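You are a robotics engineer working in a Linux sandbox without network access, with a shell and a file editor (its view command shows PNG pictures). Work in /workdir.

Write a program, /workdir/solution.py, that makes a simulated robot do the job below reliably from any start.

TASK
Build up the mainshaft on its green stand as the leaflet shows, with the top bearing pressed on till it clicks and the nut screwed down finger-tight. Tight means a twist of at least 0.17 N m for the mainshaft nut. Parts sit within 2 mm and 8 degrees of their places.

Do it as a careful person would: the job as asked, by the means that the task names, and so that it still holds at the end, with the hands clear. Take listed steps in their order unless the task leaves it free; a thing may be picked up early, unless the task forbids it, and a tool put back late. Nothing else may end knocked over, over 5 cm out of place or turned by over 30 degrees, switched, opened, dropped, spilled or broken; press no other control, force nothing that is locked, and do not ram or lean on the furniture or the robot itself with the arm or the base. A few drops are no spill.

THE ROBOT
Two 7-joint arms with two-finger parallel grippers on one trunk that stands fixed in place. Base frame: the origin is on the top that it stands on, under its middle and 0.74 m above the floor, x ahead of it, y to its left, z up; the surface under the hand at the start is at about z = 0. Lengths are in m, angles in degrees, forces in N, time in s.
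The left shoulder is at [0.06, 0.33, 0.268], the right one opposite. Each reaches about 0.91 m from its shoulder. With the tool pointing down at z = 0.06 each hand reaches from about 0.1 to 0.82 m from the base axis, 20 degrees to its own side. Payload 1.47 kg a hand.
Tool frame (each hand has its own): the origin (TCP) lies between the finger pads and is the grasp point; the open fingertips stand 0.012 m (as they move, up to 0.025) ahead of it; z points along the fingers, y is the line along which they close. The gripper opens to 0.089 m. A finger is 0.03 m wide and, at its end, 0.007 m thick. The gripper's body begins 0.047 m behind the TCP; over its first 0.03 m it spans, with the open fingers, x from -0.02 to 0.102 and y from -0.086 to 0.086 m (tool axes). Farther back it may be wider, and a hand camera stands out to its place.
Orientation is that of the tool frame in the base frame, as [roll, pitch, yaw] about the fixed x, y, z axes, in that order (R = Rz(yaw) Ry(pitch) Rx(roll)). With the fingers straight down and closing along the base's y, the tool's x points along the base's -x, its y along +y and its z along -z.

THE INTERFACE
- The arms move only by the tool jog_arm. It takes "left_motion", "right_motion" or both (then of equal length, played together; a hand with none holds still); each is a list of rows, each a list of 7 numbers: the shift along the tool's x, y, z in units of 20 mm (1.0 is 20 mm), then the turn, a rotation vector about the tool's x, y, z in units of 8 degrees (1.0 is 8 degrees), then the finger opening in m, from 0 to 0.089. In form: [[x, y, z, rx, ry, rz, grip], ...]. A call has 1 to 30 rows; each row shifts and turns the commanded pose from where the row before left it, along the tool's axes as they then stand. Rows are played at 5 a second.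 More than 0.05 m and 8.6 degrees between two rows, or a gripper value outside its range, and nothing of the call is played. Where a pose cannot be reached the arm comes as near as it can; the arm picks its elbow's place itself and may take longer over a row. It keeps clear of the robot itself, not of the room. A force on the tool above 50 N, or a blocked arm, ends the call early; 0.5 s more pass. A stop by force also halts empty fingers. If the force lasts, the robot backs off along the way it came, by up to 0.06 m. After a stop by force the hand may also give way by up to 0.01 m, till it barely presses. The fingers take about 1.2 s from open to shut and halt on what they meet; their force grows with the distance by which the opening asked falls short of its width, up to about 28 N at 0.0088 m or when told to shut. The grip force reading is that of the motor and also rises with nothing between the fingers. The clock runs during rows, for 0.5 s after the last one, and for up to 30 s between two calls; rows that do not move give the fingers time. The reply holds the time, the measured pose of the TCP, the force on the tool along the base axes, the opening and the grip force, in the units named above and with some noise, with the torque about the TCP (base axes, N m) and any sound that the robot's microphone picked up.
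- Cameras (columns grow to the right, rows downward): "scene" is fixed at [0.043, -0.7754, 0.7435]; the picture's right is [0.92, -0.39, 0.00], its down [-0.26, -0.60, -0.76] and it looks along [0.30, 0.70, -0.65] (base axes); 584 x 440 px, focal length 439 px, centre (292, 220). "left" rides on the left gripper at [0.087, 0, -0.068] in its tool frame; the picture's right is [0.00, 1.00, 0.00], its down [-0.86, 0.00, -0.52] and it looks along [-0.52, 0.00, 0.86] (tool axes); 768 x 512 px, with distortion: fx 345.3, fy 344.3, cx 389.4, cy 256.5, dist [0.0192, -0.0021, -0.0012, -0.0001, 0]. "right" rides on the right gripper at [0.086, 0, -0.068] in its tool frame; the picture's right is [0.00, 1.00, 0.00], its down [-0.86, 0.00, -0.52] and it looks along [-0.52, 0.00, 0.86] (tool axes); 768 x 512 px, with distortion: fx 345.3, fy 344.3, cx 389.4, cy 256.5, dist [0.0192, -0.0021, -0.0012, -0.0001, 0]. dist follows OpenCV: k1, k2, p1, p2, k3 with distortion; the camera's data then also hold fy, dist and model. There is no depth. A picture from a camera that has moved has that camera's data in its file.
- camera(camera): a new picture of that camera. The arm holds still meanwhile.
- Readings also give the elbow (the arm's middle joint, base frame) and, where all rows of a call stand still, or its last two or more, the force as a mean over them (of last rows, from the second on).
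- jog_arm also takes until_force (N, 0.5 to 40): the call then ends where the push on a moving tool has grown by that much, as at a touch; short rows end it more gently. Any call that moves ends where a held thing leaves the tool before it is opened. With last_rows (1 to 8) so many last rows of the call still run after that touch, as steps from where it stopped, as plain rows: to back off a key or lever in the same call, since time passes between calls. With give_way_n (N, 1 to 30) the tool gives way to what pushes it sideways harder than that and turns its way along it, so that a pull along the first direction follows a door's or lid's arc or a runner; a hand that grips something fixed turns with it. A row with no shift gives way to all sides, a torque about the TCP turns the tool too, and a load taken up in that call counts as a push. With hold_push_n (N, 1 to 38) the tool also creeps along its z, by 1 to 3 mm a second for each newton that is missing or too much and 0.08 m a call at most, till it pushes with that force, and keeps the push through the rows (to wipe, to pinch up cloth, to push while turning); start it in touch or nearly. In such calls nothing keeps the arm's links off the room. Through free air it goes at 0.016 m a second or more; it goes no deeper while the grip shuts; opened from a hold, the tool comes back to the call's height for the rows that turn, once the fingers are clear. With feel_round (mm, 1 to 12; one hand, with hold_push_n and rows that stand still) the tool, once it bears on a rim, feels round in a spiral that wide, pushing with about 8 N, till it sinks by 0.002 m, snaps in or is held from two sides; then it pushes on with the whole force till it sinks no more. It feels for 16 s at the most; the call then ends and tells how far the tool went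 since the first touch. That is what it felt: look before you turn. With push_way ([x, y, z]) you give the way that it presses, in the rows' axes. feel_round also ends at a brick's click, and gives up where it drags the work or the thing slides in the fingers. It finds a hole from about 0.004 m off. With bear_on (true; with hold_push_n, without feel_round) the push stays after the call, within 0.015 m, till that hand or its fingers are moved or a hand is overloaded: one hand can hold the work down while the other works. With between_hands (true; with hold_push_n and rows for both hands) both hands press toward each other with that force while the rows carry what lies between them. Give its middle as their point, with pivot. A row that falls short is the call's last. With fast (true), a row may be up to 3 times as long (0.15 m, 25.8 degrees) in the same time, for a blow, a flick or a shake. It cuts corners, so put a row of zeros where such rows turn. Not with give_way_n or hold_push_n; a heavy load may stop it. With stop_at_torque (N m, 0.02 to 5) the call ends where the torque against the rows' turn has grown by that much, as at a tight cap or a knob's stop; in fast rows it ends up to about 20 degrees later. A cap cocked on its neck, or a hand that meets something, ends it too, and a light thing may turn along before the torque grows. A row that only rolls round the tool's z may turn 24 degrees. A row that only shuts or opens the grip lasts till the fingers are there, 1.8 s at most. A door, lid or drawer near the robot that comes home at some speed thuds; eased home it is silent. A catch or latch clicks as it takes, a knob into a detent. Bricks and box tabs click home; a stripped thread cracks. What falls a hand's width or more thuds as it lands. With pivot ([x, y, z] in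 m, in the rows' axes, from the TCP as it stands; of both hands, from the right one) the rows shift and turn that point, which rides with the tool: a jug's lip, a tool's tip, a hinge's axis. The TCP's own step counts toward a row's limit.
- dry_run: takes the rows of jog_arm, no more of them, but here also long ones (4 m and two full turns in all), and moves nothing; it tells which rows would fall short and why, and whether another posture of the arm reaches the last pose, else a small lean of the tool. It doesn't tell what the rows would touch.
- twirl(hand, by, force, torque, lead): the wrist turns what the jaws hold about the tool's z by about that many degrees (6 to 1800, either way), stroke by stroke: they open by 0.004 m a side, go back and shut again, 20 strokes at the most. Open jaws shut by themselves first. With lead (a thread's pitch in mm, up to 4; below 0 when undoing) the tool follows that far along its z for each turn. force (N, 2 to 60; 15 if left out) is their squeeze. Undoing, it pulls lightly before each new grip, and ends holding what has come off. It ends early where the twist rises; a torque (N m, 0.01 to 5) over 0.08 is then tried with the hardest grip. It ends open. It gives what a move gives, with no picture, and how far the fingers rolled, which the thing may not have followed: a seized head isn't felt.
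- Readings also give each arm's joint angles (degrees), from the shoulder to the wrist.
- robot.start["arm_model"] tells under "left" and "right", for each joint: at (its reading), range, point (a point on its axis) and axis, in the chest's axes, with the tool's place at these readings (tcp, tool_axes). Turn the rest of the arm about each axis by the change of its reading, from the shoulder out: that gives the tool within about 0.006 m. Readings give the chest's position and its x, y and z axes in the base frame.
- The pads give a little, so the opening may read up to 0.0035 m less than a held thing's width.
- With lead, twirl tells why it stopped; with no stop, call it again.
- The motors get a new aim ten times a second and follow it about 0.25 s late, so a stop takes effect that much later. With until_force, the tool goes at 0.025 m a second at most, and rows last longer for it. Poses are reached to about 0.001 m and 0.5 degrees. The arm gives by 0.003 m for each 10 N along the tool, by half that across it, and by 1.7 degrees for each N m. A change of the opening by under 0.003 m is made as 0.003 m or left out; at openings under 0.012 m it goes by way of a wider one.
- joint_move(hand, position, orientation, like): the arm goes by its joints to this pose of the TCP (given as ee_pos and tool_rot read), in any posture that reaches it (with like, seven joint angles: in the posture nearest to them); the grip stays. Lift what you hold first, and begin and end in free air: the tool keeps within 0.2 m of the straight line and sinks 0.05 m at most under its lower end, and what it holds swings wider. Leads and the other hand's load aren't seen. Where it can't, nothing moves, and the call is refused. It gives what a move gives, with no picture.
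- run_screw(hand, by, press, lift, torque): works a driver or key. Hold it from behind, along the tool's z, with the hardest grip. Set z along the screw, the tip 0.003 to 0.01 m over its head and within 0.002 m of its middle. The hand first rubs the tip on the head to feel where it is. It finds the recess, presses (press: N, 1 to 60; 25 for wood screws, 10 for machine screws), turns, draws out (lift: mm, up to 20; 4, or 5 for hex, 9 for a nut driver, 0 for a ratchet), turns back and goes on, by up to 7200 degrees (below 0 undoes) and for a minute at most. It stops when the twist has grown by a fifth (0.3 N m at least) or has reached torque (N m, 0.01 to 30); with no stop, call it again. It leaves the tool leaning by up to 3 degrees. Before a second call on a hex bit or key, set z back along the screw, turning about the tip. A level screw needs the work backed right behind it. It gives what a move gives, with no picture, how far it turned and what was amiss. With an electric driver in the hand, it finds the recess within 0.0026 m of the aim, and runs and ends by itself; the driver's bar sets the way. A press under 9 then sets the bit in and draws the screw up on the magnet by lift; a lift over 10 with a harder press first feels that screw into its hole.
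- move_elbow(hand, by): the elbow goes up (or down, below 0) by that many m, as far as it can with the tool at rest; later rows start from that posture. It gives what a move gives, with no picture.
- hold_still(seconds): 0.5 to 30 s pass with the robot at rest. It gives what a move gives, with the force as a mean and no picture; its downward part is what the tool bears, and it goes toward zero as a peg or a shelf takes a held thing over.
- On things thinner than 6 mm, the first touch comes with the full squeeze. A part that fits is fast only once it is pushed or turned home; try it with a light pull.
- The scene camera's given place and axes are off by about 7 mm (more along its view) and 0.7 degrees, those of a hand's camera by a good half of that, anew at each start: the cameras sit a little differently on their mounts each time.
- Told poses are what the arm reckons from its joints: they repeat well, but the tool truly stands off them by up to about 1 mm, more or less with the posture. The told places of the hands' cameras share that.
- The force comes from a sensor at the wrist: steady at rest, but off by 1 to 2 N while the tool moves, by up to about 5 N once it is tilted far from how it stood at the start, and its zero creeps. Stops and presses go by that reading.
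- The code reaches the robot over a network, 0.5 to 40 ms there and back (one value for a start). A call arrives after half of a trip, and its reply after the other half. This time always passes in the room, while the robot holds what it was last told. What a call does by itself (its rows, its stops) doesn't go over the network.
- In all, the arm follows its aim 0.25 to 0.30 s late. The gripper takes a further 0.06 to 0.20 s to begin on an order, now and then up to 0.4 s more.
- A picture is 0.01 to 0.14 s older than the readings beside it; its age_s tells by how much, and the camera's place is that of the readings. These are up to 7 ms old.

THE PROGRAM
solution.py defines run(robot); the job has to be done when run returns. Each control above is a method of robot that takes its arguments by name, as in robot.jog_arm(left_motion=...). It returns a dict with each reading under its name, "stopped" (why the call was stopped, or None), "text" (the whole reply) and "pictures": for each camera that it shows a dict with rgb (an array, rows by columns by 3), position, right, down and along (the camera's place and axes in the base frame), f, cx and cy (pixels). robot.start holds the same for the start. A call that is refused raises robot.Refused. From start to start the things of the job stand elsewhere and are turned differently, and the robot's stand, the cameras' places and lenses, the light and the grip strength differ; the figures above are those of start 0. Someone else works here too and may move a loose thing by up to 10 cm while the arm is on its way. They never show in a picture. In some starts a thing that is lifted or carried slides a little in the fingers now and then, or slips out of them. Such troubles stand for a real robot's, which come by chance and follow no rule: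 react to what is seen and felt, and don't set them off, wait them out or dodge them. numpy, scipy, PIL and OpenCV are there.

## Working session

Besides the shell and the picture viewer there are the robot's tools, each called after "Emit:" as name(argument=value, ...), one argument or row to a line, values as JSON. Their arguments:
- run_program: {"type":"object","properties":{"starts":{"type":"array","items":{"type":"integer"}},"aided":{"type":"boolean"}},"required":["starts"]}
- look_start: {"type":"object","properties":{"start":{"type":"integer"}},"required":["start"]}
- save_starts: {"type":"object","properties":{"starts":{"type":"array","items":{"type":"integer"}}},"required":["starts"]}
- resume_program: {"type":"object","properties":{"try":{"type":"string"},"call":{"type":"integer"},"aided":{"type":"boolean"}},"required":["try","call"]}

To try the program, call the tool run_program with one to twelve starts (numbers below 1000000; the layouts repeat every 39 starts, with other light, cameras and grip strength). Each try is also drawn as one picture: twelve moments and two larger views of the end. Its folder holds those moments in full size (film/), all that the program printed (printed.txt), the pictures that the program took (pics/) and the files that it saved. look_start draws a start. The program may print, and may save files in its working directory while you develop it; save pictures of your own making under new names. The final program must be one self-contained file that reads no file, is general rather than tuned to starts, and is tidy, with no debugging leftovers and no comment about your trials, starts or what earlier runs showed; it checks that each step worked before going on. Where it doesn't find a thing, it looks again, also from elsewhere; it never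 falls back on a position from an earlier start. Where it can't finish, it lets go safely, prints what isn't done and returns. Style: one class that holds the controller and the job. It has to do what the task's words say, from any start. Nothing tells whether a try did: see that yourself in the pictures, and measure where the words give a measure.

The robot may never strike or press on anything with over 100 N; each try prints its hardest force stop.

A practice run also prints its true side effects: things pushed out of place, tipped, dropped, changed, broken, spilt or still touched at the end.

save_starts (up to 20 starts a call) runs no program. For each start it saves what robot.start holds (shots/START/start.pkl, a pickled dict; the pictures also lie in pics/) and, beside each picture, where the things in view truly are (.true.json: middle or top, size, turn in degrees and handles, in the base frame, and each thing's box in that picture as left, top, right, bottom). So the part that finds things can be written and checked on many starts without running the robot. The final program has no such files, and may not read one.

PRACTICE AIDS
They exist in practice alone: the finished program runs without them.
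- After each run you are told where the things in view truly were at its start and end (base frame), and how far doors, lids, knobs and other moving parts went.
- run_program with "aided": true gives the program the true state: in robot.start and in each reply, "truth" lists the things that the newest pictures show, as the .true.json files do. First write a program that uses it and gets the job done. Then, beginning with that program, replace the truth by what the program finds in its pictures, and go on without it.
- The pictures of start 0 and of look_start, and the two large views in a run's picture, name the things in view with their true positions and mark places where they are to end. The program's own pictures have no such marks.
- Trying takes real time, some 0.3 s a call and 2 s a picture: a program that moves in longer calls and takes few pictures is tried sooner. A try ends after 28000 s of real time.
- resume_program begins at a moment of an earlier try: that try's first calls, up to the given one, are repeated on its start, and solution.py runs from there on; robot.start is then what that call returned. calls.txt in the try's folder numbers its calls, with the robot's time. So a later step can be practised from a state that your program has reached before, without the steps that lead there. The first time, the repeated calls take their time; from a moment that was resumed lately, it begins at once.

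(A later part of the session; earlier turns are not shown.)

View /workdir/m.png

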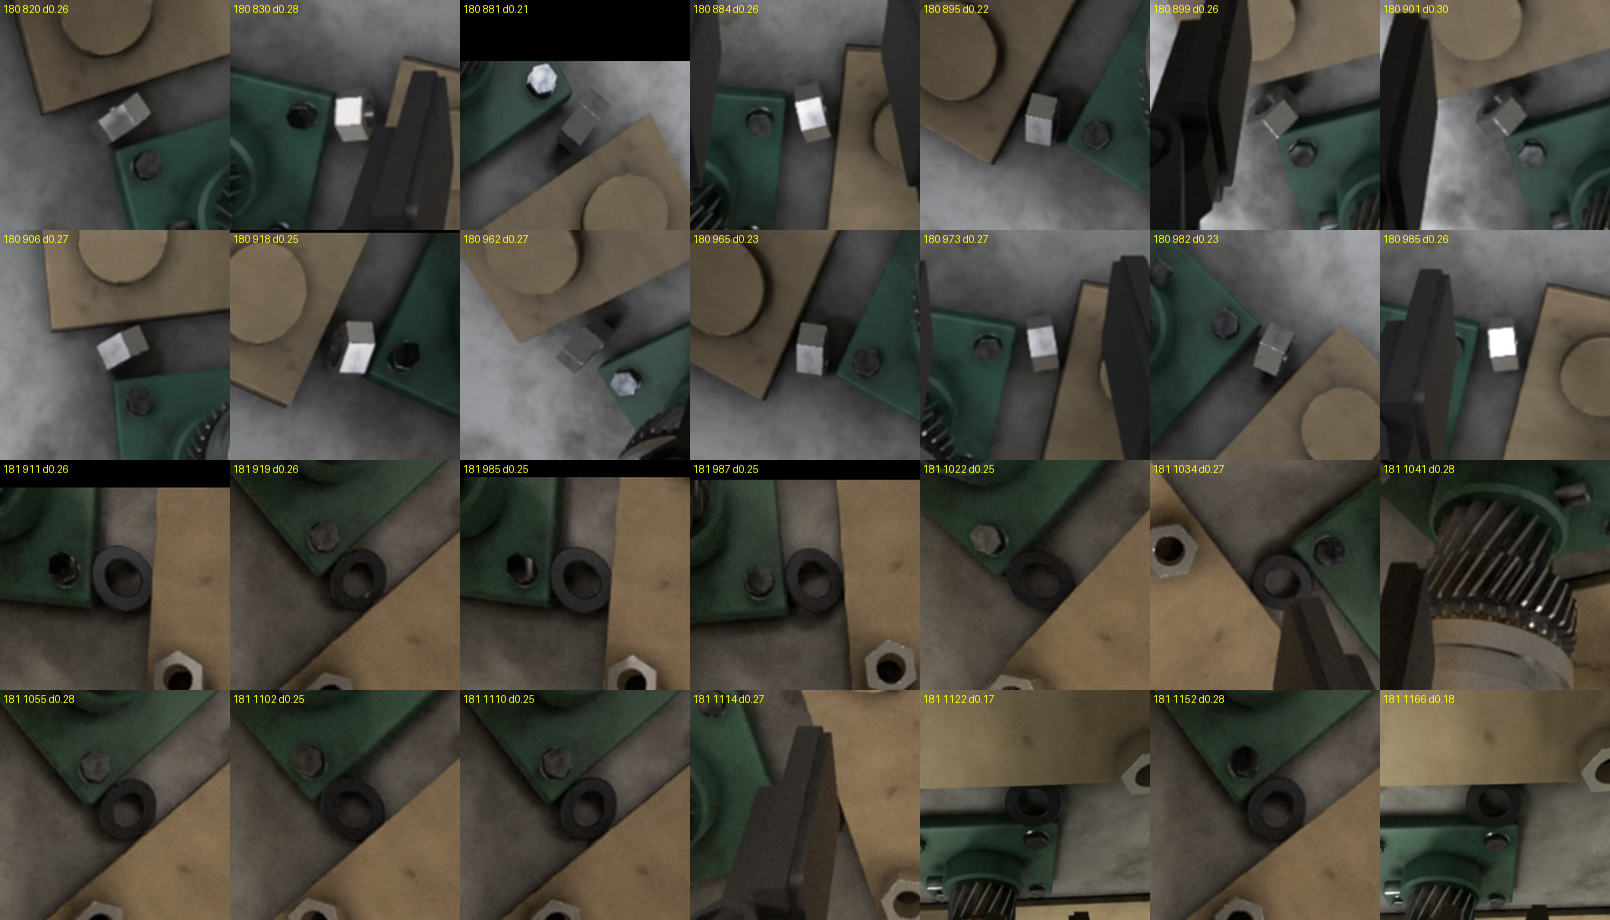

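```bash
cd /workdir; ls; ls src dev; md5sum solution.py dev/final_v1.py; wc -l src/* solution.py
```

```text
dev
m.png
m2.png
m_173.png
m_175.png
m_end.png
mont.py
o0.txt
o1.txt
p.txt
pics
runs
shots
solution.py
src
start0
t.py
t2.py
t_list.py
dev:
__pycache__
base.py
cam.py
close.py
dump.py
e1.py
e2.py
e3.py
e4.py
final_v1.py
fits.py
ident.py
lg.sh
lg2.sh
mk.py
offline.py
reach.py
show.py
sights.py
stats.py
sum.sh
sv.py
truth.py
x1.py
x2.py
x3.py
x4.py
x5.py
x5_tail.py

src:
a_head.py
b_motion.py
c1_views.py
c2_calib.py
c3_fit.py
c4_find.py
d_grasp.py
e_job.py
f18b322c01c30c83d6b650b5b223b875  solution.py
f18b322c01c30c83d6b650b5b223b875  dev/final_v1.py
   138 src/a_head.py
   344 src/b_motion.py
   163 src/c1_views.py
    78 src/c2_calib.py
   111 src/c3_fit.py
   282 src/c4_find.py
   117 src/d_grasp.py
   476 src/e_job.py
  1679 solution.py
  3388 total
```

```bash
cd /workdir; cat src/a_head.py src/b_motion.py 2>/dev/null || ls src
```

```text
"""Builds up the gearbox mainshaft on its stand with a two-armed robot."""
import heapq
from contextlib import suppress
from types import SimpleNamespace as Record

import cv2
import numpy as np
from scipy import ndimage
from scipy.optimize import least_squares
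from scipy.spatial.transform import Rotation

HANDS = ("left", "right")
AHEAD, LEFT, UP = np.eye(3)
WIDE = 0.089

# The leaflet's steps, each with the height at which the part's underside comes to rest.
STEPS = (("copper", 0.054), ("needle", 0.058), ("red", 0.058), ("brass", 0.078), ("hub", 0.084),
         ("shift", 0.081), ("brass", 0.102), ("needle", 0.102), ("blue", 0.102), ("yellow", 0.128),
         ("spacer", 0.145), ("green", 0.157), ("bearing", 0.173), ("washer", 0.187), ("nut", 0.190))

# Width, height, and how far above its underside the fingertips take hold of a part.
KINDS = {
    "copper": Record(name="copper thrust ring", width=0.042, height=0.004, hold=-0.001),
    "needle": Record(name="needle bearing", width=0.031, height=0.026, hold=0.013),
    "red": Record(name="red-ringed gear", width=0.057, height=0.026, hold=0.008),
    "brass": Record(name="brass synchro ring", width=0.050, height=0.006, hold=-0.001),
    "hub": Record(name="synchro hub", width=0.045, height=0.018, hold=0.007),
    "shift": Record(name="shift sleeve", width=0.060, height=0.024, hold=0.013),
    "blue": Record(name="blue-ringed gear", width=0.052, height=0.025, hold=0.014),
    "yellow": Record(name="yellow-ringed gear", width=0.047, height=0.017, hold=0.006),
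    "spacer": Record(name="distance sleeve", width=0.034, height=0.012, hold=0.003),
    "green": Record(name="green-ringed gear", width=0.040, height=0.015, hold=0.004),
    "bearing": Record(name="mainshaft bearing", width=0.047, height=0.014, hold=0.003),
    "washer": Record(name="lock washer", width=0.031, height=0.003, hold=-0.001),
    "nut": Record(name="mainshaft nut", width=0.024, height=0.013, hold=0.003),
    "red upturned": Record(name="upturned red-ringed gear", width=0.057, height=0.026, hold=0.014),
    "blue upturned": Record(name="upturned blue-ringed gear", width=0.052, height=0.025, hold=0.007),
}
# Each kind's shape in mm: the rings that make it up (bore radius, outer radius, bottom, top), and the
# circles that show as edges (radius, height, weight).
SHAPES = {
    "copper": (((13, 21, 0, 4),), ((20.4, 4, 1), (13.1, 4, 1), (20.6, 0.2, 0.8), (13.1, 0.2, 0.8))),
    "needle": (((13.2, 15.5, 0, 26),), ((15.3, 26, 1), (13.2, 26, 0.7), (15.3, 0, 1))),
    "red": (((15.9, 28.5, 0, 18), (15.9, 20, 18, 26)), ((15.9, 26, 1), (20, 26, 0.8), (23.4, 20, 0.8), (28.5, 0, 0.2))),
    "brass": (((20.3, 24.7, 0, 6),), ((20.3, 6, 1), (20.3, 0, 1), (24.7, 6, 0.5), (24.7, 0, 0.4))),
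    "hub": (((13, 22.5, 0, 18),), ((22.5, 18, 1), (13.2, 18, 0.8), (22.5, 0, 0.8))),
    "shift": (((26.2, 29.9, 0, 24), (23, 27, 3, 21)),
              ((26.2, 24, 1), (23, 21, 1), (23, 3, 1), (29.7, 23, 0.7), (29.9, 16, 0.8), (29.9, 8, 0.8),
               (29.9, 0.5, 0.8))),
    "blue": (((15.8, 26, 6, 25),), ((22.6, 25, 1), (17.8, 25, 1), (15.8, 25, 0.7), (26, 6, 0.2))),
    "yellow": (((12.9, 23.3, 0, 17),), ((20.5, 17, 1), (15.4, 17, 1), (12.9, 17, 0.5), (23.3, 0, 0.2))),
    "spacer": (((13.2, 16.9, 0, 12),), ((13.4, 12, 1), (16.4, 12, 1), (16.8, 0.2, 0.6), (13.3, 0.2, 0.6))),
    "green": (((13, 20, 0, 15),), ((17.5, 15, 1), (13.9, 15, 1), (20, 0, 0.2))),
    "bearing": (((10.2, 23.4, 0, 14),),
                ((20, 14, 1), (13.6, 14, 1), (10.4, 14, 0.8), (22.8, 14, 0.7), (23.3, 0.3, 0.4))),
    "washer": (((8.7, 15.4, 0, 3),), ((15.3, 2.5, 1), (8.8, 2.5, 1), (15.3, 0.5, 1), (8.8, 0.5, 1))),
    "nut": (((7.4, 11.9, 0, 13),), ((7.4, 13, 1), (11.9, 13, 1.5), (11.9, 0, 0.6))),
    "red upturned": (((15.9, 28.5, 8, 26),), ((15.8, 26, 1.5), (16.2, 0, 0.8), (26.5, 26, 0.3))),
    "blue upturned": (((15.8, 26, 0, 17), (15.8, 19.5, 17, 25)),
                      ((16, 25, 1), (19.4, 25, 1), (20.2, 19, 0.6), (25.1, 19, 0.4))),
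    "tip": (((0, 8, 0, 20),), ((7.7, 20, 3),)),
}
# A circle on each kind's top (radius and height in mm), and its colour there beside the grey bench's:
# the logarithms of red and of blue over green, and the least and the most of the brightness.
FACES = {
    "copper": (17, 4, 0.48, -0.48, -1.3, 1), "needle": (14.2, 26, -0.02, 0.05, -3, -0.5),
    "red": (22, 20, 0.73, -0.05, -1.3, 1), "brass": (22, 6, 0.23, -0.73, -1.3, 1),
    "hub": (17.5, 18, -0.04, 0.08, -3, -0.3), "shift": (27.3, 24, 0, 0, -0.8, 1),
    "blue": (20.2, 25, -0.44, 0.52, -1.3, 1), "yellow": (17.5, 17, 0.16, -1.1, -1.3, 1),
    "spacer": (14.7, 12, 0, 0, -0.7, 1), "green": (15.5, 15, -0.7, -0.5, -1.3, 1),
    "bearing": (16.5, 14, 0, 0.02, -3, -0.3), "washer": (12, 3, -0.03, 0.07, -3, -0.5),
    "nut": (10, 13, 0, 0, -0.7, 1),
    "red upturned": (22, 26, -0.02, 0.03, -1, 1), "blue upturned": (19, 25, 0, 0, -1, 1),
}
# The gears whose two sides differ, as they look upside down.
UPTURNED = {"red": "red upturned", "blue": "blue upturned"}
BLACK = ("needle", "hub", "washer")
SPLINED = ("hub", "yellow", "green")
# Where a part's underside stops until it is pressed or screwed home.
CATCHES = {"bearing": 0.175, "nut": 0.1997}
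NUT_PITCH = 1.5
NUT_TORQUE = 0.25
SHAFT_TOP = 0.208
SPLINE_TOP = 0.173
BOARD = 0.009
PEDESTAL = 0.008
WOOD = (0.13, -0.2)
NOTHING = (np.zeros((0, 3)), np.zeros(0))
EMPTY = Record(centre=np.array([0.0, 0.0, 0.02]), axis=-UP)
PALM = 0.047
LENS = np.array([0.087, 0.0, -0.068])
GAZE = np.array([[0.0, 1.0, 0.0], [-0.857, 0.0, -0.515], [-0.515, 0.0, 0.857]])
MOUNT_DOUBT = (0.004, 0.004, 0.008, 0.007, 0.007, 0.007)

# Balls that fill an arm: joint, axis and distance along it, axis and distance aside, radius.
NEAR_BALLS = ((1, 2, 0.0, 1, 0.0, 0.05), (1, 2, 0.0, 1, 0.045, 0.05), (1, 2, 0.0, 1, 0.085, 0.05),
              (1, 2, 0.07, 1, 0.08, 0.048), (1, 2, 0.115, 1, 0.04, 0.048), (1, 2, 0.15, 1, 0.0, 0.047),
              (1, 2, 0.2, 1, 0.0, 0.046), (1, 2, 0.25, 1, 0.0, 0.046))
ELBOW_BALLS = ((3, 4, 0.0, 3, 0.0, 0.048), (3, 4, 0.0, 3, -0.045, 0.046), (3, 4, 0.0, 3, -0.085, 0.046),
               (4, 4, -0.3, 3, -0.07, 0.044), (4, 4, -0.26, 3, -0.03, 0.043), (4, 4, -0.22, 3, 0.0, 0.042))
FAR_BALLS = ((4, 4, -0.17, 5, 0.0, 0.04), (4, 4, -0.12, 5, -0.035, 0.032), (4, 4, -0.08, 5, -0.06, 0.03),
             (4, 4, -0.04, 5, -0.06, 0.032), (4, 4, 0.0, 5, -0.055, 0.04), (4, 4, 0.0, 5, 0.0, 0.043))
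# Balls that fill the wrist, the gripper's body and its camera: place in the tool frame, radius.
BODY_BALLS = ((0, 0, -0.27, 0.041), (0, 0, -0.235, 0.041), (0, 0, -0.2, 0.041), (0, 0, -0.165, 0.041),
              (0, 0, -0.13, 0.039), (0, 0.02, -0.1, 0.032), (0, -0.02, -0.1, 0.032),
              (0, 0, -0.07, 0.023), (0, 0.03, -0.07, 0.023), (0, -0.03, -0.07, 0.023),
              (0.085, 0, -0.068, 0.021), (0.058, 0, -0.098, 0.014))
# Balls that fill a finger: x, y from its pad outward, z from its tip, radius.
FINGER_BALLS = ((0, 0.024, -0.06, 0.02), (0, 0.012, -0.04, 0.017),
                (-0.009, 0.005, -0.02, 0.006), (0.009, 0.005, -0.02, 0.006),
                (-0.0115, 0.0035, -0.0035, 0.0035), (0, 0.0035, -0.0035, 0.0035),
                (0.0115, 0.0035, -0.0035, 0.0035))


class MainshaftBuilder:
    """The controller of both arms and the job that it does."""

    def __init__(self, robot):
        self.robot = robot
        self.state = robot.start
        self.arms = {hand: self.read_arm(hand) for hand in HANDS}
        self.failures = (RuntimeError, ValueError, IndexError, robot.Refused)
        self.random = np.random.default_rng(0)
        self.sounds = ""
        self.stand = None
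        self.stack_top = 0.0
        self.free_ahead = 0.0
        self.views = []
        self.parts = []
        self.refuted = []
        self.boards = []
        self.clutter = np.zeros((0, 4))
        self.bare = np.zeros((0, 3))
        self.needed = [name for name, _ in STEPS]
        self.mishaps = 0
        self.surveyed = False
        self.on_the_shaft = False

    # ------------------------------------------------------------------ geometry

    @staticmethod
    def unit(vector):
        return vector / np.maximum(np.linalg.norm(vector, axis=-1, keepdims=True), 1e-12)

    @staticmethod
    def turn(axis, degrees):
        return Rotation.from_rotvec(np.radians(degrees) * np.asarray(axis, float)).as_matrix()

    @staticmethod
    def angle(a, b):
        """Degrees between two unit vectors."""
        return float(np.degrees(np.arccos(np.clip(a @ b, -1, 1))))

    @classmethod
    def swing(cls, a, b):
        """The smallest rotation that takes the unit vector a to b."""
        about = np.cross(a, b)
        if np.linalg.norm(about) < 1e-9:
            about = np.cross(a, (0.8, 0.6, 0.0))
        return cls.turn(cls.unit(about), cls.angle(a, b))

    @classmethod
    def down(cls, yaw, pitch=0.0):
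        """Tool axes with the fingers down; the camera looks toward yaw, and pitch lowers it."""
        return cls.turn(UP, yaw) @ cls.turn((0, 1, 0), -pitch) @ np.diag([-1.0, 1.0, -1.0])

    @staticmethod
    def tip_reach(opening):
        """How far the fingertips stand ahead of the TCP at this opening."""
        return float(np.sqrt(0.055 ** 2 - (opening / 2 - 0.009) ** 2)) - 0.030

    # ---------------------------------------------------------------- kinematics

    def read_arm(self, hand):
        model = self.state["arm_model"][hand]
        chest = np.array(self.state["chest position"])
        return Record(at=np.array(model["at"]), range=np.array(model["range"]),
                      point=np.array(model["point"]) + chest, axis=self.unit(np.array(model["axis"])),
                      tcp=np.array(model["tcp"]) + chest,
                      axes=Rotation.from_matrix(np.array(model["tool_axes"]).T).as_matrix(),
                      side=1 if hand == "right" else -1, aim=self.pose(hand), opening=WIDE,
                      held=None, way_out=None, mount=np.zeros(6), grey=None,
                      over_shaft=False, watch=None, tip=None, shaft=None)

    def pose(self, hand):
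        return (np.array(self.state[hand + "_ee_pos"]),
                Rotation.from_euler("xyz", self.state[hand + "_tool_rot"], degrees=True).as_matrix())

    def joints(self, hand):
        return np.array(self.state[hand + "_joint angles"])

    def chain(self, hand, q):
        """Joint points, joint axes, TCP and tool axes for each posture in q."""
        arm, q = self.arms[hand], np.atleast_2d(q)
        rot, shift = np.broadcast_to(np.eye(3), (len(q), 3, 3)), np.zeros((len(q), 3))
        points, axes = np.empty((2, len(q), 7, 3))
        for i in range(7):
            points[:, i], axes[:, i] = rot @ arm.point[i] + shift, rot @ arm.axis[i]
            rot = rot @ Rotation.from_rotvec(np.outer(np.radians(q[:, i] - arm.at[i]), arm.axis[i])).as_matrix()
            shift = points[:, i] - rot @ arm.point[i]
        return points, axes, rot @ arm.tcp + shift, rot @ arm.axes

    def solve(self, hand, place, axes, seeds, keep_elbow=False, rounds=30):
        """Postures near the seeds that reach the poses, and which of them are valid."""
        q = np.array(np.atleast_2d(seeds), float)
        for _ in range(rounds):
            points, about, tcp, rot = self.chain(hand, q)
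            twist = Rotation.from_matrix(axes @ rot.transpose(0, 2, 1)).as_rotvec()
            error = np.hstack([place - tcp, 0.3 * twist])
            jac = np.concatenate([np.cross(about, tcp[:, None] - points), 0.3 * about], axis=2)
            if keep_elbow:
                jac[:, 2] = 0
            gram = jac.transpose(0, 2, 1) @ jac + 1e-4 * np.eye(6)
            step = np.degrees(jac @ np.linalg.solve(gram, error[..., None]))[..., 0]
            q += step / np.maximum(1, np.abs(step).max(axis=1, keepdims=True) / 30)
        if keep_elbow:
            q[:, ::2] = (q[:, ::2] + 180) % 360 - 180
        limits = self.arms[hand].range
        inside = ((q > limits[:, 0] + 3) & (q < limits[:, 1] - 3)).all(axis=1)
        return q, inside & (np.linalg.norm(error, axis=1) < 3e-4)

    def postures(self, hand, places, axes, swivels=(0,), wrists=(0,)):
        """Postures that reach the given poses, with the index of the pose that each reaches."""
        arm = self.arms[hand]
        places, axes = np.atleast_2d(places), np.reshape(axes, (-1, 3, 3))
        way = places - 0.2 * axes[:, :, 2] - arm.point[0]
        bearing = arm.side * np.degrees(np.arctan2(way[:, 1], way[:, 0]))
        seeds = np.array([[b - swivel, -10, swivel, 130, wrist, 50 if abs(wrist) < 120 else -30, 0]
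                          for b in bearing for swivel in swivels for wrist in wrists])
        index = np.repeat(np.arange(len(places)), len(swivels) * len(wrists))
        q, valid = self.solve(hand, places[index], axes[index], seeds, keep_elbow=True)
        return q[valid], index[valid]

    # ----------------------------------------------------------------- clearance

    def hand_balls(self, hand, places, axes, opening, with_load=True):
        """Middles and radii of the balls that fill the hand at each of these poses."""
        reach = self.tip_reach(opening)
        balls = list(BODY_BALLS) + [(x, side * (y + opening / 2), z + reach, radius)
                                    for x, y, z, radius in FINGER_BALLS for side in (-1, 1)]
        load = self.arms[hand].held
        if load is not None and with_load:
            kind = KINDS[load.kind]
            balls.append((*load.centre, np.hypot(kind.width, kind.height) / 2))
        balls = np.array(balls)
        return places[:, None] + balls[:, :3] @ axes.transpose(0, 2, 1), balls[:, 3]

    def link_balls(self, hand, points, about, table):
        joint, first, along, second, aside, radius = np.array(table).T
        offset = along[:, None] * about[:, first.astype(int)] + aside[:, None] * about[:, second.astype(int)]
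        return points[:, joint.astype(int)] + self.arms[hand].side * offset, radius

    @staticmethod
    def post_distance(points, posts):
        """Distance of points from the nearest upright cylinder (x, y, radius, top)."""
        if not len(posts):
            return np.full(points.shape[:-1], 1.0)
        aside = np.hypot(points[..., :1] - posts[:, 0], points[..., 1:2] - posts[:, 1]) - posts[:, 2]
        above = points[..., 2:] - posts[:, 3]
        outside = np.hypot(np.maximum(aside, 0), np.maximum(above, 0))
        return (outside + np.minimum(np.maximum(aside, above), 0)).min(axis=-1)

    def body_posts(self):
        """The robot's own columns as upright cylinders."""
        posts = [(0, 0, 0.05, 0.06), (0.03, 0, 0.038, 0.105), (-0.025, 0, 0.038, 0.105), (-0.08, 0, 0.038, 0.105)]
        for arm in self.arms.values():
            x, y = arm.point[0, :2]
            posts += [(x, y, 0.047, 0.27), (x, y, 0.063, 0.011), (x - 0.065, y, 0.028, 0.05)]
        return np.array(posts)

    def stand_posts(self):
        """The stand with all that is on it as upright cylinders; till it is found, all places where it may be."""
        if self.stand is None:
            return np.array([(0.3, -0.1, 0.5, SHAFT_TOP)])
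        x, y = self.stand
        bolts = [(x + a, y + b, 0.008, 0.017) for a in (-0.037, 0.037) for b in (-0.037, 0.037)]
        return np.array([(x, y, 0.0125, SHAFT_TOP), (x, y, 0.027, 0.032), (x, y, 0.022, 0.054),
                         (x, y, 0.03, self.stack_top), (x - 0.03, y, 0.007, 0.027), *bolts])

    def part_posts(self, without=None):
        posts = []
        for part in self.parts:
            if part is not without:
                kind, lean = KINDS[part.kind], np.hypot(*part.axis[:2])
                top = part.centre[2] + (kind.height * abs(part.axis[2]) + kind.width * lean) / 2
                posts.append((*part.centre[:2], (kind.width + kind.height * lean * 0.6) / 2, top))
        return np.array(posts).reshape(-1, 4)

    def side_wall(self):
        """How far to the left the bench is free of the wall at its end."""
        return 0.65 if self.stand is None else max(0.65, self.stand[1] + 1.03)

    def body_distance(self, points):
        """Distance of points from the robot's columns and its mast."""
        offset, mast = points - (-0.005, 0, 0.1), self.unit(np.array([-0.2, 0, 0.9]))
        from_mast = np.linalg.norm(offset - np.maximum(offset @ mast, 0)[..., None] * mast, axis=-1) - 0.025
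        return np.minimum(self.post_distance(points, self.body_posts()), from_mast)

    def room_distance(self, points):
        """Distance of points from the fixed things: the robot's body, the stand, the leaflets and the walls."""
        front = max(self.free_ahead, 0.19 + (self.stand[0] if self.stand is not None else 0.23))
        from_leaflet = np.maximum(0.8 * (front - points[..., 0]) + 0.6 * points[..., 2], points[..., 2] - 0.275)
        from_wall = np.minimum(0.7 - points[..., 0], self.side_wall() - points[..., 1])
        from_stand = self.post_distance(points, self.stand_posts())
        return np.min([self.body_distance(points), from_stand, from_leaflet, from_wall], axis=0)

    def clearance(self, hand, q, opening=None, floor=None):
        """The least gap between the arm in each posture and the robot and the room.

        Without a floor, the other arm is taken as parked and the hand is only held against the robot.
        """
        points, about, tcp, axes = self.chain(hand, q)
        opening = self.arms[hand].opening if opening is None else opening
        near, near_r = self.link_balls(hand, points, about, NEAR_BALLS)
        elbow, elbow_r = self.link_balls(hand, points, about, ELBOW_BALLS)
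        far, far_r = self.link_balls(hand, points, about, FAR_BALLS)
        grip, grip_r = self.hand_balls(hand, tcp, axes, opening, with_load=floor is not None)
        outer, outer_r = np.concatenate([far, grip], axis=1), np.r_[far_r, grip_r]
        moving, moving_r = np.concatenate([near[:, 5:], elbow, outer], axis=1), np.r_[near_r[5:], elbow_r, outer_r]
        other = HANDS[hand == "left"]
        points, about, tcp, axes = self.chain(other, self.rest(other) if floor is None else self.joints(other))
        links, links_r = self.link_balls(other, points, about, NEAR_BALLS + ELBOW_BALLS + FAR_BALLS)
        fist, fist_r = self.hand_balls(other, tcp, axes, WIDE)

        def gap(a, a_radius, b, b_radius):
            square = (a * a).sum(-1)[:, :, None] + (b * b).sum(-1)[:, None] - 2 * a @ b.transpose(0, 2, 1)
            return (np.sqrt(np.maximum(square, 0)) - a_radius[:, None] - b_radius).min(axis=(1, 2))

        gaps = [gap(outer, outer_r, near, near_r),
                gap(grip[:, 5:], grip_r[5:], far[:, :3], far_r[:3]),
                gap(moving, moving_r, np.concatenate([links, fist], axis=1), np.r_[links_r, fist_r]) - 0.025,
                (self.room_distance(moving) - moving_r)[:, :-len(grip_r) + 5 if floor is None else None].min(axis=1),
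                (elbow[..., 2] - elbow_r).min(axis=1) - 0.25, (far[..., 2] - far_r).min(axis=1) - 0.08]
        if floor is not None:
            gaps.append((grip[..., 2] - grip_r).min(axis=1) - floor)
            gaps.append((self.post_distance(grip, self.clutter) - grip_r).min(axis=1))
        return np.min(gaps, axis=0)

    # -------------------------------------------------------------------- motion

    def note(self, reply):
        self.state = reply
        self.sounds += "".join(line for line in reply["text"].splitlines() if line.startswith("heard"))
        return reply

    def rows(self, hand, place, axes, opening, stride):
        """Rows that lead straight from the commanded pose to this one."""
        start, rot = self.arms[hand].aim
        twist = Rotation.from_matrix(rot.T @ axes).as_rotvec()
        count = max(1, int(np.ceil(max(np.linalg.norm(place - start) / stride,
                                       np.degrees(np.linalg.norm(twist)) / 8))))
        rows = []
        for _ in range(count):
            rows.append([*map(float, rot.T @ (place - start) / count / 0.02),
                         *map(float, np.degrees(twist) / count / 8), float(opening)])
            rot = rot @ Rotation.from_rotvec(twist / count).as_matrix()
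        return rows

    def can_follow(self, hand, rows):
        return not self.robot.dry_run(**{hand + "_motion": rows[:30]}).get(hand + " hand would fall short")

    def move(self, hand, place=None, axes=None, opening=None, stride=0.04, **options):
        """Moves the tool along a straight line; tells whether it got there without a stop."""
        arm = self.arms[hand]
        place = arm.aim[0] if place is None else np.asarray(place, float)
        axes = arm.aim[1] if axes is None else axes
        arm.opening = arm.opening if opening is None else float(np.clip(opening, 0, WIDE))
        rows = self.rows(hand, place, axes, arm.opening, stride)
        for first in range(0, len(rows), 30):
            if self.note(self.robot.jog_arm(**{hand + "_motion": rows[first:first + 30]}, **options))["stopped"]:
                arm.aim = self.pose(hand)
                return False
        arm.aim = (place, axes)
        return np.linalg.norm(self.pose(hand)[0] - place) < 0.004

    def move_exactly(self, hand, place, axes=None):
        """Moves there, then works off the sideways error that the joints' play leaves."""
        arm = self.arms[hand]
        if not self.move(hand, place, axes, stride=0.02):
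            return False
        for _ in range(5):
            error = (place - self.pose(hand)[0]) * (1, 1, 0)
            if np.linalg.norm(error) < 0.00035:
                break
            arm.aim = (place - 0.7 * error, arm.aim[1])
            self.move(hand, place)
        return True

    def push(self, hand, force, rows, **options):
        """Pushes with this force for so many rows, and takes the place that the tool gets to as its aim."""
        arm = self.arms[hand]
        motion = {hand + "_motion": [[0, 0, 0, 0, 0, 0, arm.opening]] * rows}
        self.note(self.robot.jog_arm(**motion, hold_push_n=force, **options))
        arm.aim = (self.pose(hand)[0], arm.aim[1])

    def free_way(self, hand, a, b, margin):
        """Whether the joints can go straight from a to b, with the tool near its straight line."""
        share = np.linspace(0, 1, int(np.abs(b - a).max() / 3) + 3)[:, None]
        q = a + share * (b - a)
        tcp = self.chain(hand, q)[2]
        if (np.linalg.norm(tcp - tcp[0] - share * (tcp[-1] - tcp[0]), axis=1).max() > 0.15
                or tcp[:, 2].min() < min(tcp[0, 2], tcp[-1, 2]) - 0.025):
            return False
        gap = self.clearance(hand, q, floor=0.03)
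        from_ends = 0.1 * np.minimum(np.linalg.norm(tcp - tcp[0], axis=1), np.linalg.norm(tcp - tcp[-1], axis=1))
        return bool((gap >= np.minimum(margin, min(gap[0], gap[-1]) - 0.002 + from_ends)).all())

    def route(self, hand, goal, margin=0.03):
        """Postures that lead from the present one to the goal through free air, or None."""
        start, limits = self.joints(hand), self.arms[hand].range
        if self.free_way(hand, start, goal, margin):
            return [goal]
        for count, spread in ((200, (10, 15, 0, 15, 0, 0, 0)), (400, (25, 25, 0, 25, 0, 8, 30)), (500, (25,) * 7)):
            aside = self.random.normal(0, spread, (count, 7))
            aside[:, 5] -= aside[:, 1] + aside[:, 3]
            vias = start + self.random.choice(np.linspace(0, 1, 5), (count, 1)) * (goal - start) + aside
            vias = np.clip(vias, limits[:, 0] + 5, limits[:, 1] - 5)
            vias = vias[self.clearance(hand, vias, floor=0.1) > margin + 0.01][:count // 4]
            nodes = np.vstack([start, goal, vias])
            cost = np.linalg.norm((nodes[:, None] - nodes) * (1, 1, 1, 1, 0.7, 0.7, 0.4), axis=2) + 15
            queue, reached = [(0.0, 0.0, (0,))], set()
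            for _ in range(4 * count):
                if not queue:
                    break
                _, spent, path = heapq.heappop(queue)
                last = path[-1]
                if last in reached or (last and not self.free_way(hand, nodes[path[-2]], nodes[last], margin)):
                    continue
                if last == 1:
                    return list(nodes[list(path[1:])])
                reached.add(last)
                for i in set(range(len(nodes))) - reached:
                    heapq.heappush(queue, (spent + cost[last, i] + (i != 1) * cost[i, 1],
                                           spent + cost[last, i], path + (i,)))
        return None

    def swing_to(self, hand, q):
        """Moves by the joints to a posture, or else by jogs along the same way; tells whether it got there."""
        _, _, places, axes = self.chain(hand, np.linspace(self.joints(hand), q, 7)[1:])
        try:
            self.note(self.robot.joint_move(
                hand=hand, position=places[-1].tolist(), like=q.tolist(),
                orientation=Rotation.from_matrix(axes[-1]).as_euler("xyz", degrees=True).tolist()))
            self.arms[hand].aim = self.pose(hand) if self.state["stopped"] else (places[-1], axes[-1])
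        except self.robot.Refused:
            print("refused", hand, self.joints(hand), q.round())  # DEBUG
            for pose in zip(places, axes):
                if not self.move(hand, *pose):
                    break
            print("jogged", self.joints(hand), self.state["stopped"])  # DEBUG
        return not self.state["stopped"] and np.abs(self.joints(hand) - q).max() < 20

    def stands_like(self, hand, q):
        """Whether the arm's joints and its tool are where this posture has them, whatever their angles."""
        points, _, tcp, axes = self.chain(hand, [self.joints(hand), q])
        return all(np.ptp(pair, axis=0).max() < most for pair, most in ((points, 0.05), (tcp, 0.004), (axes, 0.03)))

    def travel(self, hand, goal):
        """Takes the arm to a posture through free air; tells whether it got there."""
        for _ in range(4):
            way = self.route(hand, goal)
            if way is None:
                return False
            if all(self.swing_to(hand, q) for q in way) or self.stands_like(hand, goal):
                return True
            print("off posture", hand, self.joints(hand), goal.round())  # DEBUG
            if self.state["stopped"]:
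                break
        return False

    def rest(self, hand):
        """The posture in which an arm is folded away on its own side, short of the wall."""
        room = (self.side_wall() - 0.15 - self.arms[hand].point[0, 1]) / 0.35
        first = -np.degrees(np.arcsin(room)) if hand == "left" and room < 1 else -100
        return np.array([first, -25, 0, 135, 0, 70, np.clip(self.joints(hand)[6], -90, 90)])

    def parked(self, hand):
        return np.abs(self.joints(hand) - self.rest(hand))[:6].max() < 12

    def park(self, hand):
        return self.parked(hand) or self.travel(hand, self.rest(hand))
```

```bash
cd /workdir; cat src/c1_views.py src/c3_fit.py
```

```text
    # ------------------------------------------------------------------ pictures

    def blockers(self, hand, q):
        """Middles and radii of the balls that can hide the bench from this hand's camera."""
        fixed = [(x, y, z, radius * 1.05) for x, y, radius, top in (*self.body_posts(), *self.stand_posts())
                 if radius < 0.1 for z in np.arange(0, top - 0.6 * radius, radius)]
        fixed += [(-0.005 - 0.22 * rise, 0, 0.1 + rise, 0.027) for rise in np.arange(0, 0.4, 0.03)]
        middles, radii = [np.tile(np.array(fixed)[:, :3], (len(q), 1, 1))], [np.array(fixed)[:, 3]]
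        for name, arm in self.arms.items():
            points, about, tcp, axes = self.chain(name, q if name == hand else np.tile(self.joints(name), (len(q), 1)))
            links, links_r = self.link_balls(name, points, about, NEAR_BALLS + ELBOW_BALLS + FAR_BALLS)
            fist, fist_r = self.hand_balls(name, tcp, axes, arm.opening)
            kept = (np.linalg.norm(fist[0] - tcp[0] - axes[0] @ LENS, axis=1) > 0.05) | (name != hand)
            middles += [links, fist[:, kept]]
            radii += [links_r, np.maximum(fist_r[kept], 0.004 + fist_r[kept] * 0.9)]
        return np.concatenate(middles, axis=1), np.concatenate(radii)

    @staticmethod
    def hidden(eye, points, middles, radii):
        """Which of the points lie behind a ball, as seen from the eye."""
        rays, offsets = points - eye, middles - eye
        length = np.linalg.norm(rays, axis=-1, keepdims=True)
        along = (rays / length) @ offsets.T
        return ((along > 0) & (along < length) & ((offsets ** 2).sum(axis=1) - along ** 2 < radii ** 2)).any(axis=-1)

    def picture(self, hand):
        shot = self.robot.camera(camera=hand)["pictures"][hand]
        middles, radii = self.blockers(hand, self.joints(hand)[None])
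        view = Record(hand=hand, rgb=np.asarray(shot["rgb"]), blockers=(middles[0], radii),
                      told=(np.array(shot["position"]), np.array([shot["right"], shot["down"], shot["along"]])),
                      focal=np.array([shot["f"], shot["fy"]]), centre=np.array([shot["cx"], shot["cy"]]),
                      dist=np.array(shot["dist"]))
        view.eye, view.axes = self.mounted(view, self.arms[hand].mount)
        return view

    @staticmethod
    def mounted(view, mount):
        """The camera's place and axes, set right by the shift and turn of its mount."""
        eye, axes = view.told
        return eye + mount[:3] @ axes, Rotation.from_rotvec(mount[3:]).as_matrix() @ axes

    @staticmethod
    def project(view, points):
        """Pixels at which the points show."""
        local = (points - view.eye) @ view.axes.T
        depth = np.maximum(local[..., 2], 1e-3)
        x, y = np.clip(local[..., 0] / depth, -2, 2), np.clip(local[..., 1] / depth, -2, 2)
        k1, k2, p1, p2, k3 = view.dist
        square = x * x + y * y
        scale = 1 + square * (k1 + square * (k2 + square * k3))
        return view.centre + view.focal * np.stack([x * scale + 2 * p1 * x * y + p2 * (square + 2 * x * x),
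                                                    y * scale + 2 * p2 * x * y + p1 * (square + 2 * y * y)], axis=-1)

    @staticmethod
    def rays(view, pixels):
        """Unit rays through these pixels, in the camera's axes."""
        matrix = np.array([[view.focal[0], 0, view.centre[0]], [0, view.focal[1], view.centre[1]], [0, 0, 1]])
        flat = cv2.undistortPoints(np.reshape(pixels, (-1, 1, 2)).astype(float), matrix, view.dist)[:, 0]
        return np.c_[flat, np.ones(len(flat))] / np.sqrt(1 + (flat ** 2).sum(axis=1, keepdims=True))

    @staticmethod
    def sample(image, pixels):
        """The image's values at these pixels."""
        count = pixels.size // 2
        padded = np.zeros((count // 256 + 1, 256, 2), np.float32)
        padded.reshape(-1, 2)[:count] = pixels.reshape(-1, 2)
        values = cv2.remap(image, padded, None, cv2.INTER_LINEAR, borderMode=cv2.BORDER_REPLICATE)
        return values.reshape(-1, *image.shape[2:])[:count].reshape(*pixels.shape[:-1], *image.shape[2:])

    def shows(self, view, points):
        """Which of the points are in the picture, with nothing of the robot or the stand before them."""
        pixels = self.project(view, points)
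        inside = ((pixels > 3) & (pixels < np.array(view.rgb.shape[1::-1]) - 4)).all(axis=-1)
        return inside & ~self.hidden(view.eye, points, *view.blockers)

    @staticmethod
    def grid(low, high, step, height):
        """Points of a level grid; rows run along x, columns along y."""
        x, y = np.meshgrid(np.arange(low[0], high[0], step), np.arange(low[1], high[1], step), indexing="ij")
        return np.stack([x, y, np.full(x.shape, float(height))], axis=-1)

    def from_above(self, view, image, points):
        """The image as it lies on a level grid, and where the grid is in sight."""
        coarse = self.shows(view, points[::4, ::4]).astype(np.uint8)
        seen = cv2.erode(coarse, np.ones((2, 2), np.uint8), anchor=(0, 0)).repeat(4, axis=0).repeat(4, axis=1)
        return self.sample(image, self.project(view, points)), seen[:len(points), :points.shape[1]] > 0

    def look_over(self, hand, cells, height, most, enough=0.04):
        """Takes the pictures that together show these points of the bench best; returns them."""
        arm, views = self.arms[hand], []
        spots = self.grid(cells.min(axis=0) - 0.1, cells.max(axis=0) + 0.11, 0.1, height).reshape(-1, 3)
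        spots[:, :2] += self.random.uniform(-0.03, 0.03, (len(spots), 2))
        spots = spots[(np.linalg.norm((spots - arm.point[0])[:, :2], axis=1) < 0.55) & (spots[:, 0] > 0)]
        if not len(spots):
            return views
        bearings = np.degrees(np.arctan2(*(spots - arm.point[0])[:, 1::-1].T))
        axes = np.array([self.down(bearing + yaw, pitch) for bearing in bearings
                         for yaw, pitch in ((180, -25), (180, 0), (90, -20), (-90, -20), (30, -25), (-30, -25))])
        q, _ = self.postures(hand, spots.repeat(6, axis=0) - axes @ LENS, axes)
        q = q[(np.abs(q[:, [3, 4, 6]]) < (165, 60, 165)).all(axis=1)]
        if len(q):
            q = q[self.clearance(hand, q, floor=0.06) > 0.035]
        if not len(q):
            return views
        (middles, radii), (_, _, places, axes) = self.blockers(hand, q), self.chain(hand, q)
        worth = np.zeros((len(q), len(cells)))
        for i, eye in enumerate(places + axes @ LENS):
            local = (cells - eye) @ axes[i] @ GAZE.T
            inside = (np.abs(local[:, :2]) < local[:, 2:] * (1.0, 0.64)).all(axis=1)
            worth[i] = inside * ~self.hidden(eye, cells, middles[i], radii + 0.004) * self.unit(eye - cells)[:, 2] ** 4
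        need = np.ones(len(cells))
        while len(views) < most and (worth @ need).max() > enough * len(cells) ** 0.5 * 10:
            best = np.argmax(worth @ need / (1 + np.abs(q - self.joints(hand)).max(axis=1) / 800))
            if self.travel(hand, q[best]):
                views.append(self.picture(hand))
                need *= 1 - 0.85 * worth[best]
            worth[best] = 0
        return views

    # ------------------------------------------------------ the stand and the shaft

    def green_plate(self, view):
        """The place in a picture that is most like the stand's green square, and how like it is."""
        points = self.grid((0.05, -0.65), (0.48, 0.4), 0.002, 0.01)
        rgb, seen = self.from_above(view, cv2.GaussianBlur(view.rgb.astype(np.float32), (0, 0), 1.2), points)
        seen[[0, -1]] = seen[:, [0, -1]] = False
        red, green, blue = np.moveaxis(rgb + 6, -1, 0)
        mask = ((green > 1.12 * red) & (green > 1.03 * blue)).astype(np.float32)
        inside, outside = mask * seen, np.maximum(mask, ~seen).astype(np.float32)

        def band(image, small, large):
            sums = [cv2.boxFilter(image, -1, (side, side), normalize=False, borderType=cv2.BORDER_REPLICATE)
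                    for side in (small, large)]
            return (sums[1] - sums[0]) / (large ** 2 - small ** 2)

        likeness = band(inside, 29, 49) - 2 * band(outside, 53, 63)
        best = np.unravel_index(np.argmax(likeness), likeness.shape)
        return points[best][:2], likeness[best]

    def find_stand(self):
        """Looks for the stand from more and more places, till one picture shows it clearly enough."""
        seen = [(None, 0.0)]
        for attempt in range(5):
            for hand in ("right", "left"):
                middle = np.array([0.27, -self.arms[hand].side * (0.12, 0.33)[attempt % 2]])
                cells = self.grid(middle - 0.12, middle + 0.13, 0.04, 0).reshape(-1, 3)
                seen += map(self.green_plate, self.look_over(hand, cells, 0.42, 1 + attempt // 2, 0))
                place, likeness = max(seen, key=lambda pair: pair[1])
                if likeness > 0.64 - 0.05 * attempt:
                    self.stand = place
                    return
        raise RuntimeError("the green stand was not found")

    def circle_shaft(self, hand):
        """Pictures of the shaft from all sides, for which only the wrist turns."""
        arm = self.arms[hand]
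        arm.shaft = self.stand
        plans = self.shaft_plans(hand, Record(centre=np.zeros(3), axis=-UP), 0.16)
        arm.watch, views = plans[0].hover if len(plans) > 10 else None, []
        for wrist in np.arange(-150, 151, 60) if arm.watch is not None else ():
            if self.travel(hand, np.r_[arm.watch[:6], wrist]):
                views.append(self.picture(hand))
        return views

    # --------------------------------------------------------- fitting part shapes

    @staticmethod
    def edge_field(rgb, blur=0.6, faint=0.018):
        """Where an image has edges, and their direction as the cosine and sine of twice the angle."""
        smooth = cv2.GaussianBlur(rgb.astype(np.float32), (0, 0), blur)
        grey = smooth.mean(axis=2)
        dx, dy = (cv2.Scharr(1.8 * smooth - 0.8 * grey[..., None], -1, x, 1 - x, scale=1 / 32) for x in (1, 0))
        xx, yy, xy = ((a * b).mean(axis=2) for a, b in ((dx, dx), (dy, dy), (dx, dy)))
        strongest = cv2.dilate(xx + yy, np.ones((2 * round(blur) + 1,) * 2))
        least = (faint * (grey + 10)) ** 2 / (blur + 0.4) + 2 * np.percentile((xx + yy)[::2, ::2], 35)
        return (np.dstack([xx - yy, 2 * xy]) / (strongest + least)[..., None]).astype(np.float32)

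    def patch(self, view, point, radius):
        """The edges of a picture round a point: sharp, a little blurred, and much blurred."""
        scale = view.focal[0] / max((point - view.eye) @ view.axes[2], 0.04)
        middle, size = self.project(view, point), np.array(view.rgb.shape[1::-1])
        low = np.clip(middle - 1.4 * radius * scale, 0, size - 8).astype(int)
        high = np.clip(middle + 1.4 * radius * scale, low + 8, size).astype(int)
        rgb = view.rgb[low[1]:high[1], low[0]:high[0]]
        sharp, smooth = self.edge_field(rgb), self.edge_field(rgb, 0.4 + 0.0007 * scale)
        return Record(view=view, corner=low, scale=scale,
                      fields=(1.5 * cv2.GaussianBlur(sharp, (0, 0), 0.5), 1.15 * smooth,
                              0.5 * smooth + cv2.GaussianBlur(smooth, (0, 0), 0.001 * scale)))

    @staticmethod
    def outline(kind, eye):
        """Points, directions and weights of the edges that show from the eye, from the part's middle."""
        rings, circles = (np.array(table, float) for table in SHAPES[kind])
        eye = eye * 1000 + (0, 0, rings[:, 3].max() / 2)
        around = np.tile(np.radians(np.arange(5, 360, 10)), len(circles))
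        radius, height, weight = circles.repeat(36, axis=0).T
        facing = np.where((kind == "nut") & (radius > 10), (around // (np.pi / 3) + 0.5) * np.pi / 3, around)
        radius = radius / np.cos(around - facing)
        points = np.c_[radius * np.cos(around), radius * np.sin(around), height]
        ways = np.c_[-np.sin(facing), np.cos(facing), 0 * facing]
        _, wall, bottom, top = rings[0]
        aside = np.hypot(*eye[:2])
        sides = np.arctan2(eye[1], eye[0]) + np.arccos(min(wall / aside, 1)) * np.array([-1, 1])
        if kind == "nut":
            sides, wall = np.radians(np.arange(0, 360, 60)), wall / np.cos(np.pi / 6)
        lines = [(wall * np.cos(side), wall * np.sin(side), z)
                 for side in sides for z in np.linspace(bottom, top, 9)[1::2]]
        points, ways = np.vstack([points, lines]), np.vstack([ways, np.tile(UP, (len(lines), 1))])
        facing = abs(eye[2]) / np.linalg.norm(eye)
        weight = np.r_[weight * min(0.2 + 2.5 * facing, 1),
                       np.full(len(lines), (top - bottom) / 10 * np.sqrt(1 - facing ** 2))]
        rays = (eye - points) / np.linalg.norm(eye - points, axis=1, keepdims=True)
        ahead = points[:, None] + rays[:, None] * np.array([-1.5, 1, 2, 3, 5, 7, 10, 13, 17, 21, 25, 30])[:, None]
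        out, up = np.hypot(ahead[..., :1], ahead[..., 1:2]), ahead[..., 2:]
        solid = ((out > rings[:, 0] + 0.2) & (out < rings[:, 1] - 0.2)
                 & (up > rings[:, 2]) & (up < rings[:, 3])).any(axis=2)
        free, weight = ~solid[:, 1:].any(axis=1), weight * np.where(solid[:, 0] & (kind in BLACK), 0.4, 1)
        return (points[free] - (0, 0, rings[:, 3].max() / 2)) / 1000, ways[free], weight[free]

    @staticmethod
    def axes_of(part):
        return np.c_[part.mark, np.cross(part.axis, part.mark), part.axis]

    def agreement(self, part, patches, steps, level):
        """How well the pictures' edges follow the part's after each small shift and turn of the part.

        Also gives the quadratic form that tells how far a step moves the edges.
        """
        axes = self.axes_of(part)
        total, weights, form = np.zeros(len(steps)), 0.0, np.zeros((6, 6))
        for patch in patches:
            view = patch.view
            points, ways, weight = self.outline(part.kind, (view.eye - part.centre) @ axes)
            arms, ways = points @ axes.T, ways @ axes.T
            shown = self.shows(view, part.centre + arms)
            arms, ways, weight = arms[shown], ways[shown], weight[shown]
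            pixels = self.project(view, part.centre + arms + 1e-4 * np.eye(4, 3, -1)[:, None])
            slope = (pixels[1:] - pixels[0]).transpose(1, 2, 0) / 1e-4
            x, y = self.unit(np.einsum("nij,nj->ni", slope, ways)).T
            slope = np.concatenate([slope, np.cross(arms[:, None], slope)], axis=2)
            moved = (steps @ slope.reshape(-1, 6).T).reshape(len(steps), -1, 2) + (pixels[0] - patch.corner)
            wanted = weight[:, None] * np.c_[y * y - x * x, -2 * x * y]
            total += self.sample(patch.fields[level], moved).reshape(len(steps), -1) @ wanted.ravel()
            across = (slope[:, 0] * y[:, None] - slope[:, 1] * x[:, None]) / patch.scale
            form, weights = form + across.T @ (across * weight[:, None]), weights + weight.sum()
        return total / max(weights, 25), form / max(weights, 25)

    def fit(self, part, patches, spread, frame=np.eye(3), rounds=9, tries=200):
        """The part, shifted and turned till its edges lie on those of the pictures, with their agreement.

        The spread tells how far off it may be along the frame's axes (m) and about them (radians).
        """
        part = Record(**vars(part))
        basis = np.kron(np.eye(2), frame.T) * np.array(spread)[:, None]
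        gone, steps = np.zeros(6), self.random.standard_normal((3 * tries, 6))
        for size in 0.0007 * 0.7 ** np.arange(rounds):
            level = 2 if size > 0.0004 else int(size > 0.0002 or part.kind == "hub")
            steps[0] = 0
            scores, form = self.agreement(part, patches, steps @ basis, level)
            order = np.argsort(0.004 * ((gone + steps) ** 2).sum(axis=1) - scores)
            step, part.score = steps[order[0]], scores[order[0]]
            gone, turn = gone + step, Rotation.from_rotvec((step @ basis)[3:]).as_matrix()
            part.centre, part.axis, part.mark = part.centre + (step @ basis)[:3], turn @ part.axis, turn @ part.mark
            scatter = np.linalg.cholesky(np.linalg.inv(3 * np.eye(6) + basis @ form @ basis.T / size ** 2))
            parents = steps[order[self.random.exponential(tries / 40, tries).astype(int) % tries]]
            steps = parents - step + self.random.standard_normal((tries, 6)) @ scatter.T * 0.7
        return part

    def best_patches(self, views, point, radius, most):
        """Patches of the pictures that show the place round a point best."""
        ring = point + radius * 0.6 * np.array([(0, 0, 0), (1, 0, 0), (0, 1, 0), (-1, 0, 0), (0, -1, 0)])
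        worth = np.array([self.shows(view, ring).mean() ** 3 * self.unit(view.eye - point)[2] ** 2
                          / np.linalg.norm(view.eye - point) for view in views])
        return [self.patch(views[i], point, radius) for i in np.argsort(-worth)[:most] if worth[i] > 0.3 * worth.max()]
```

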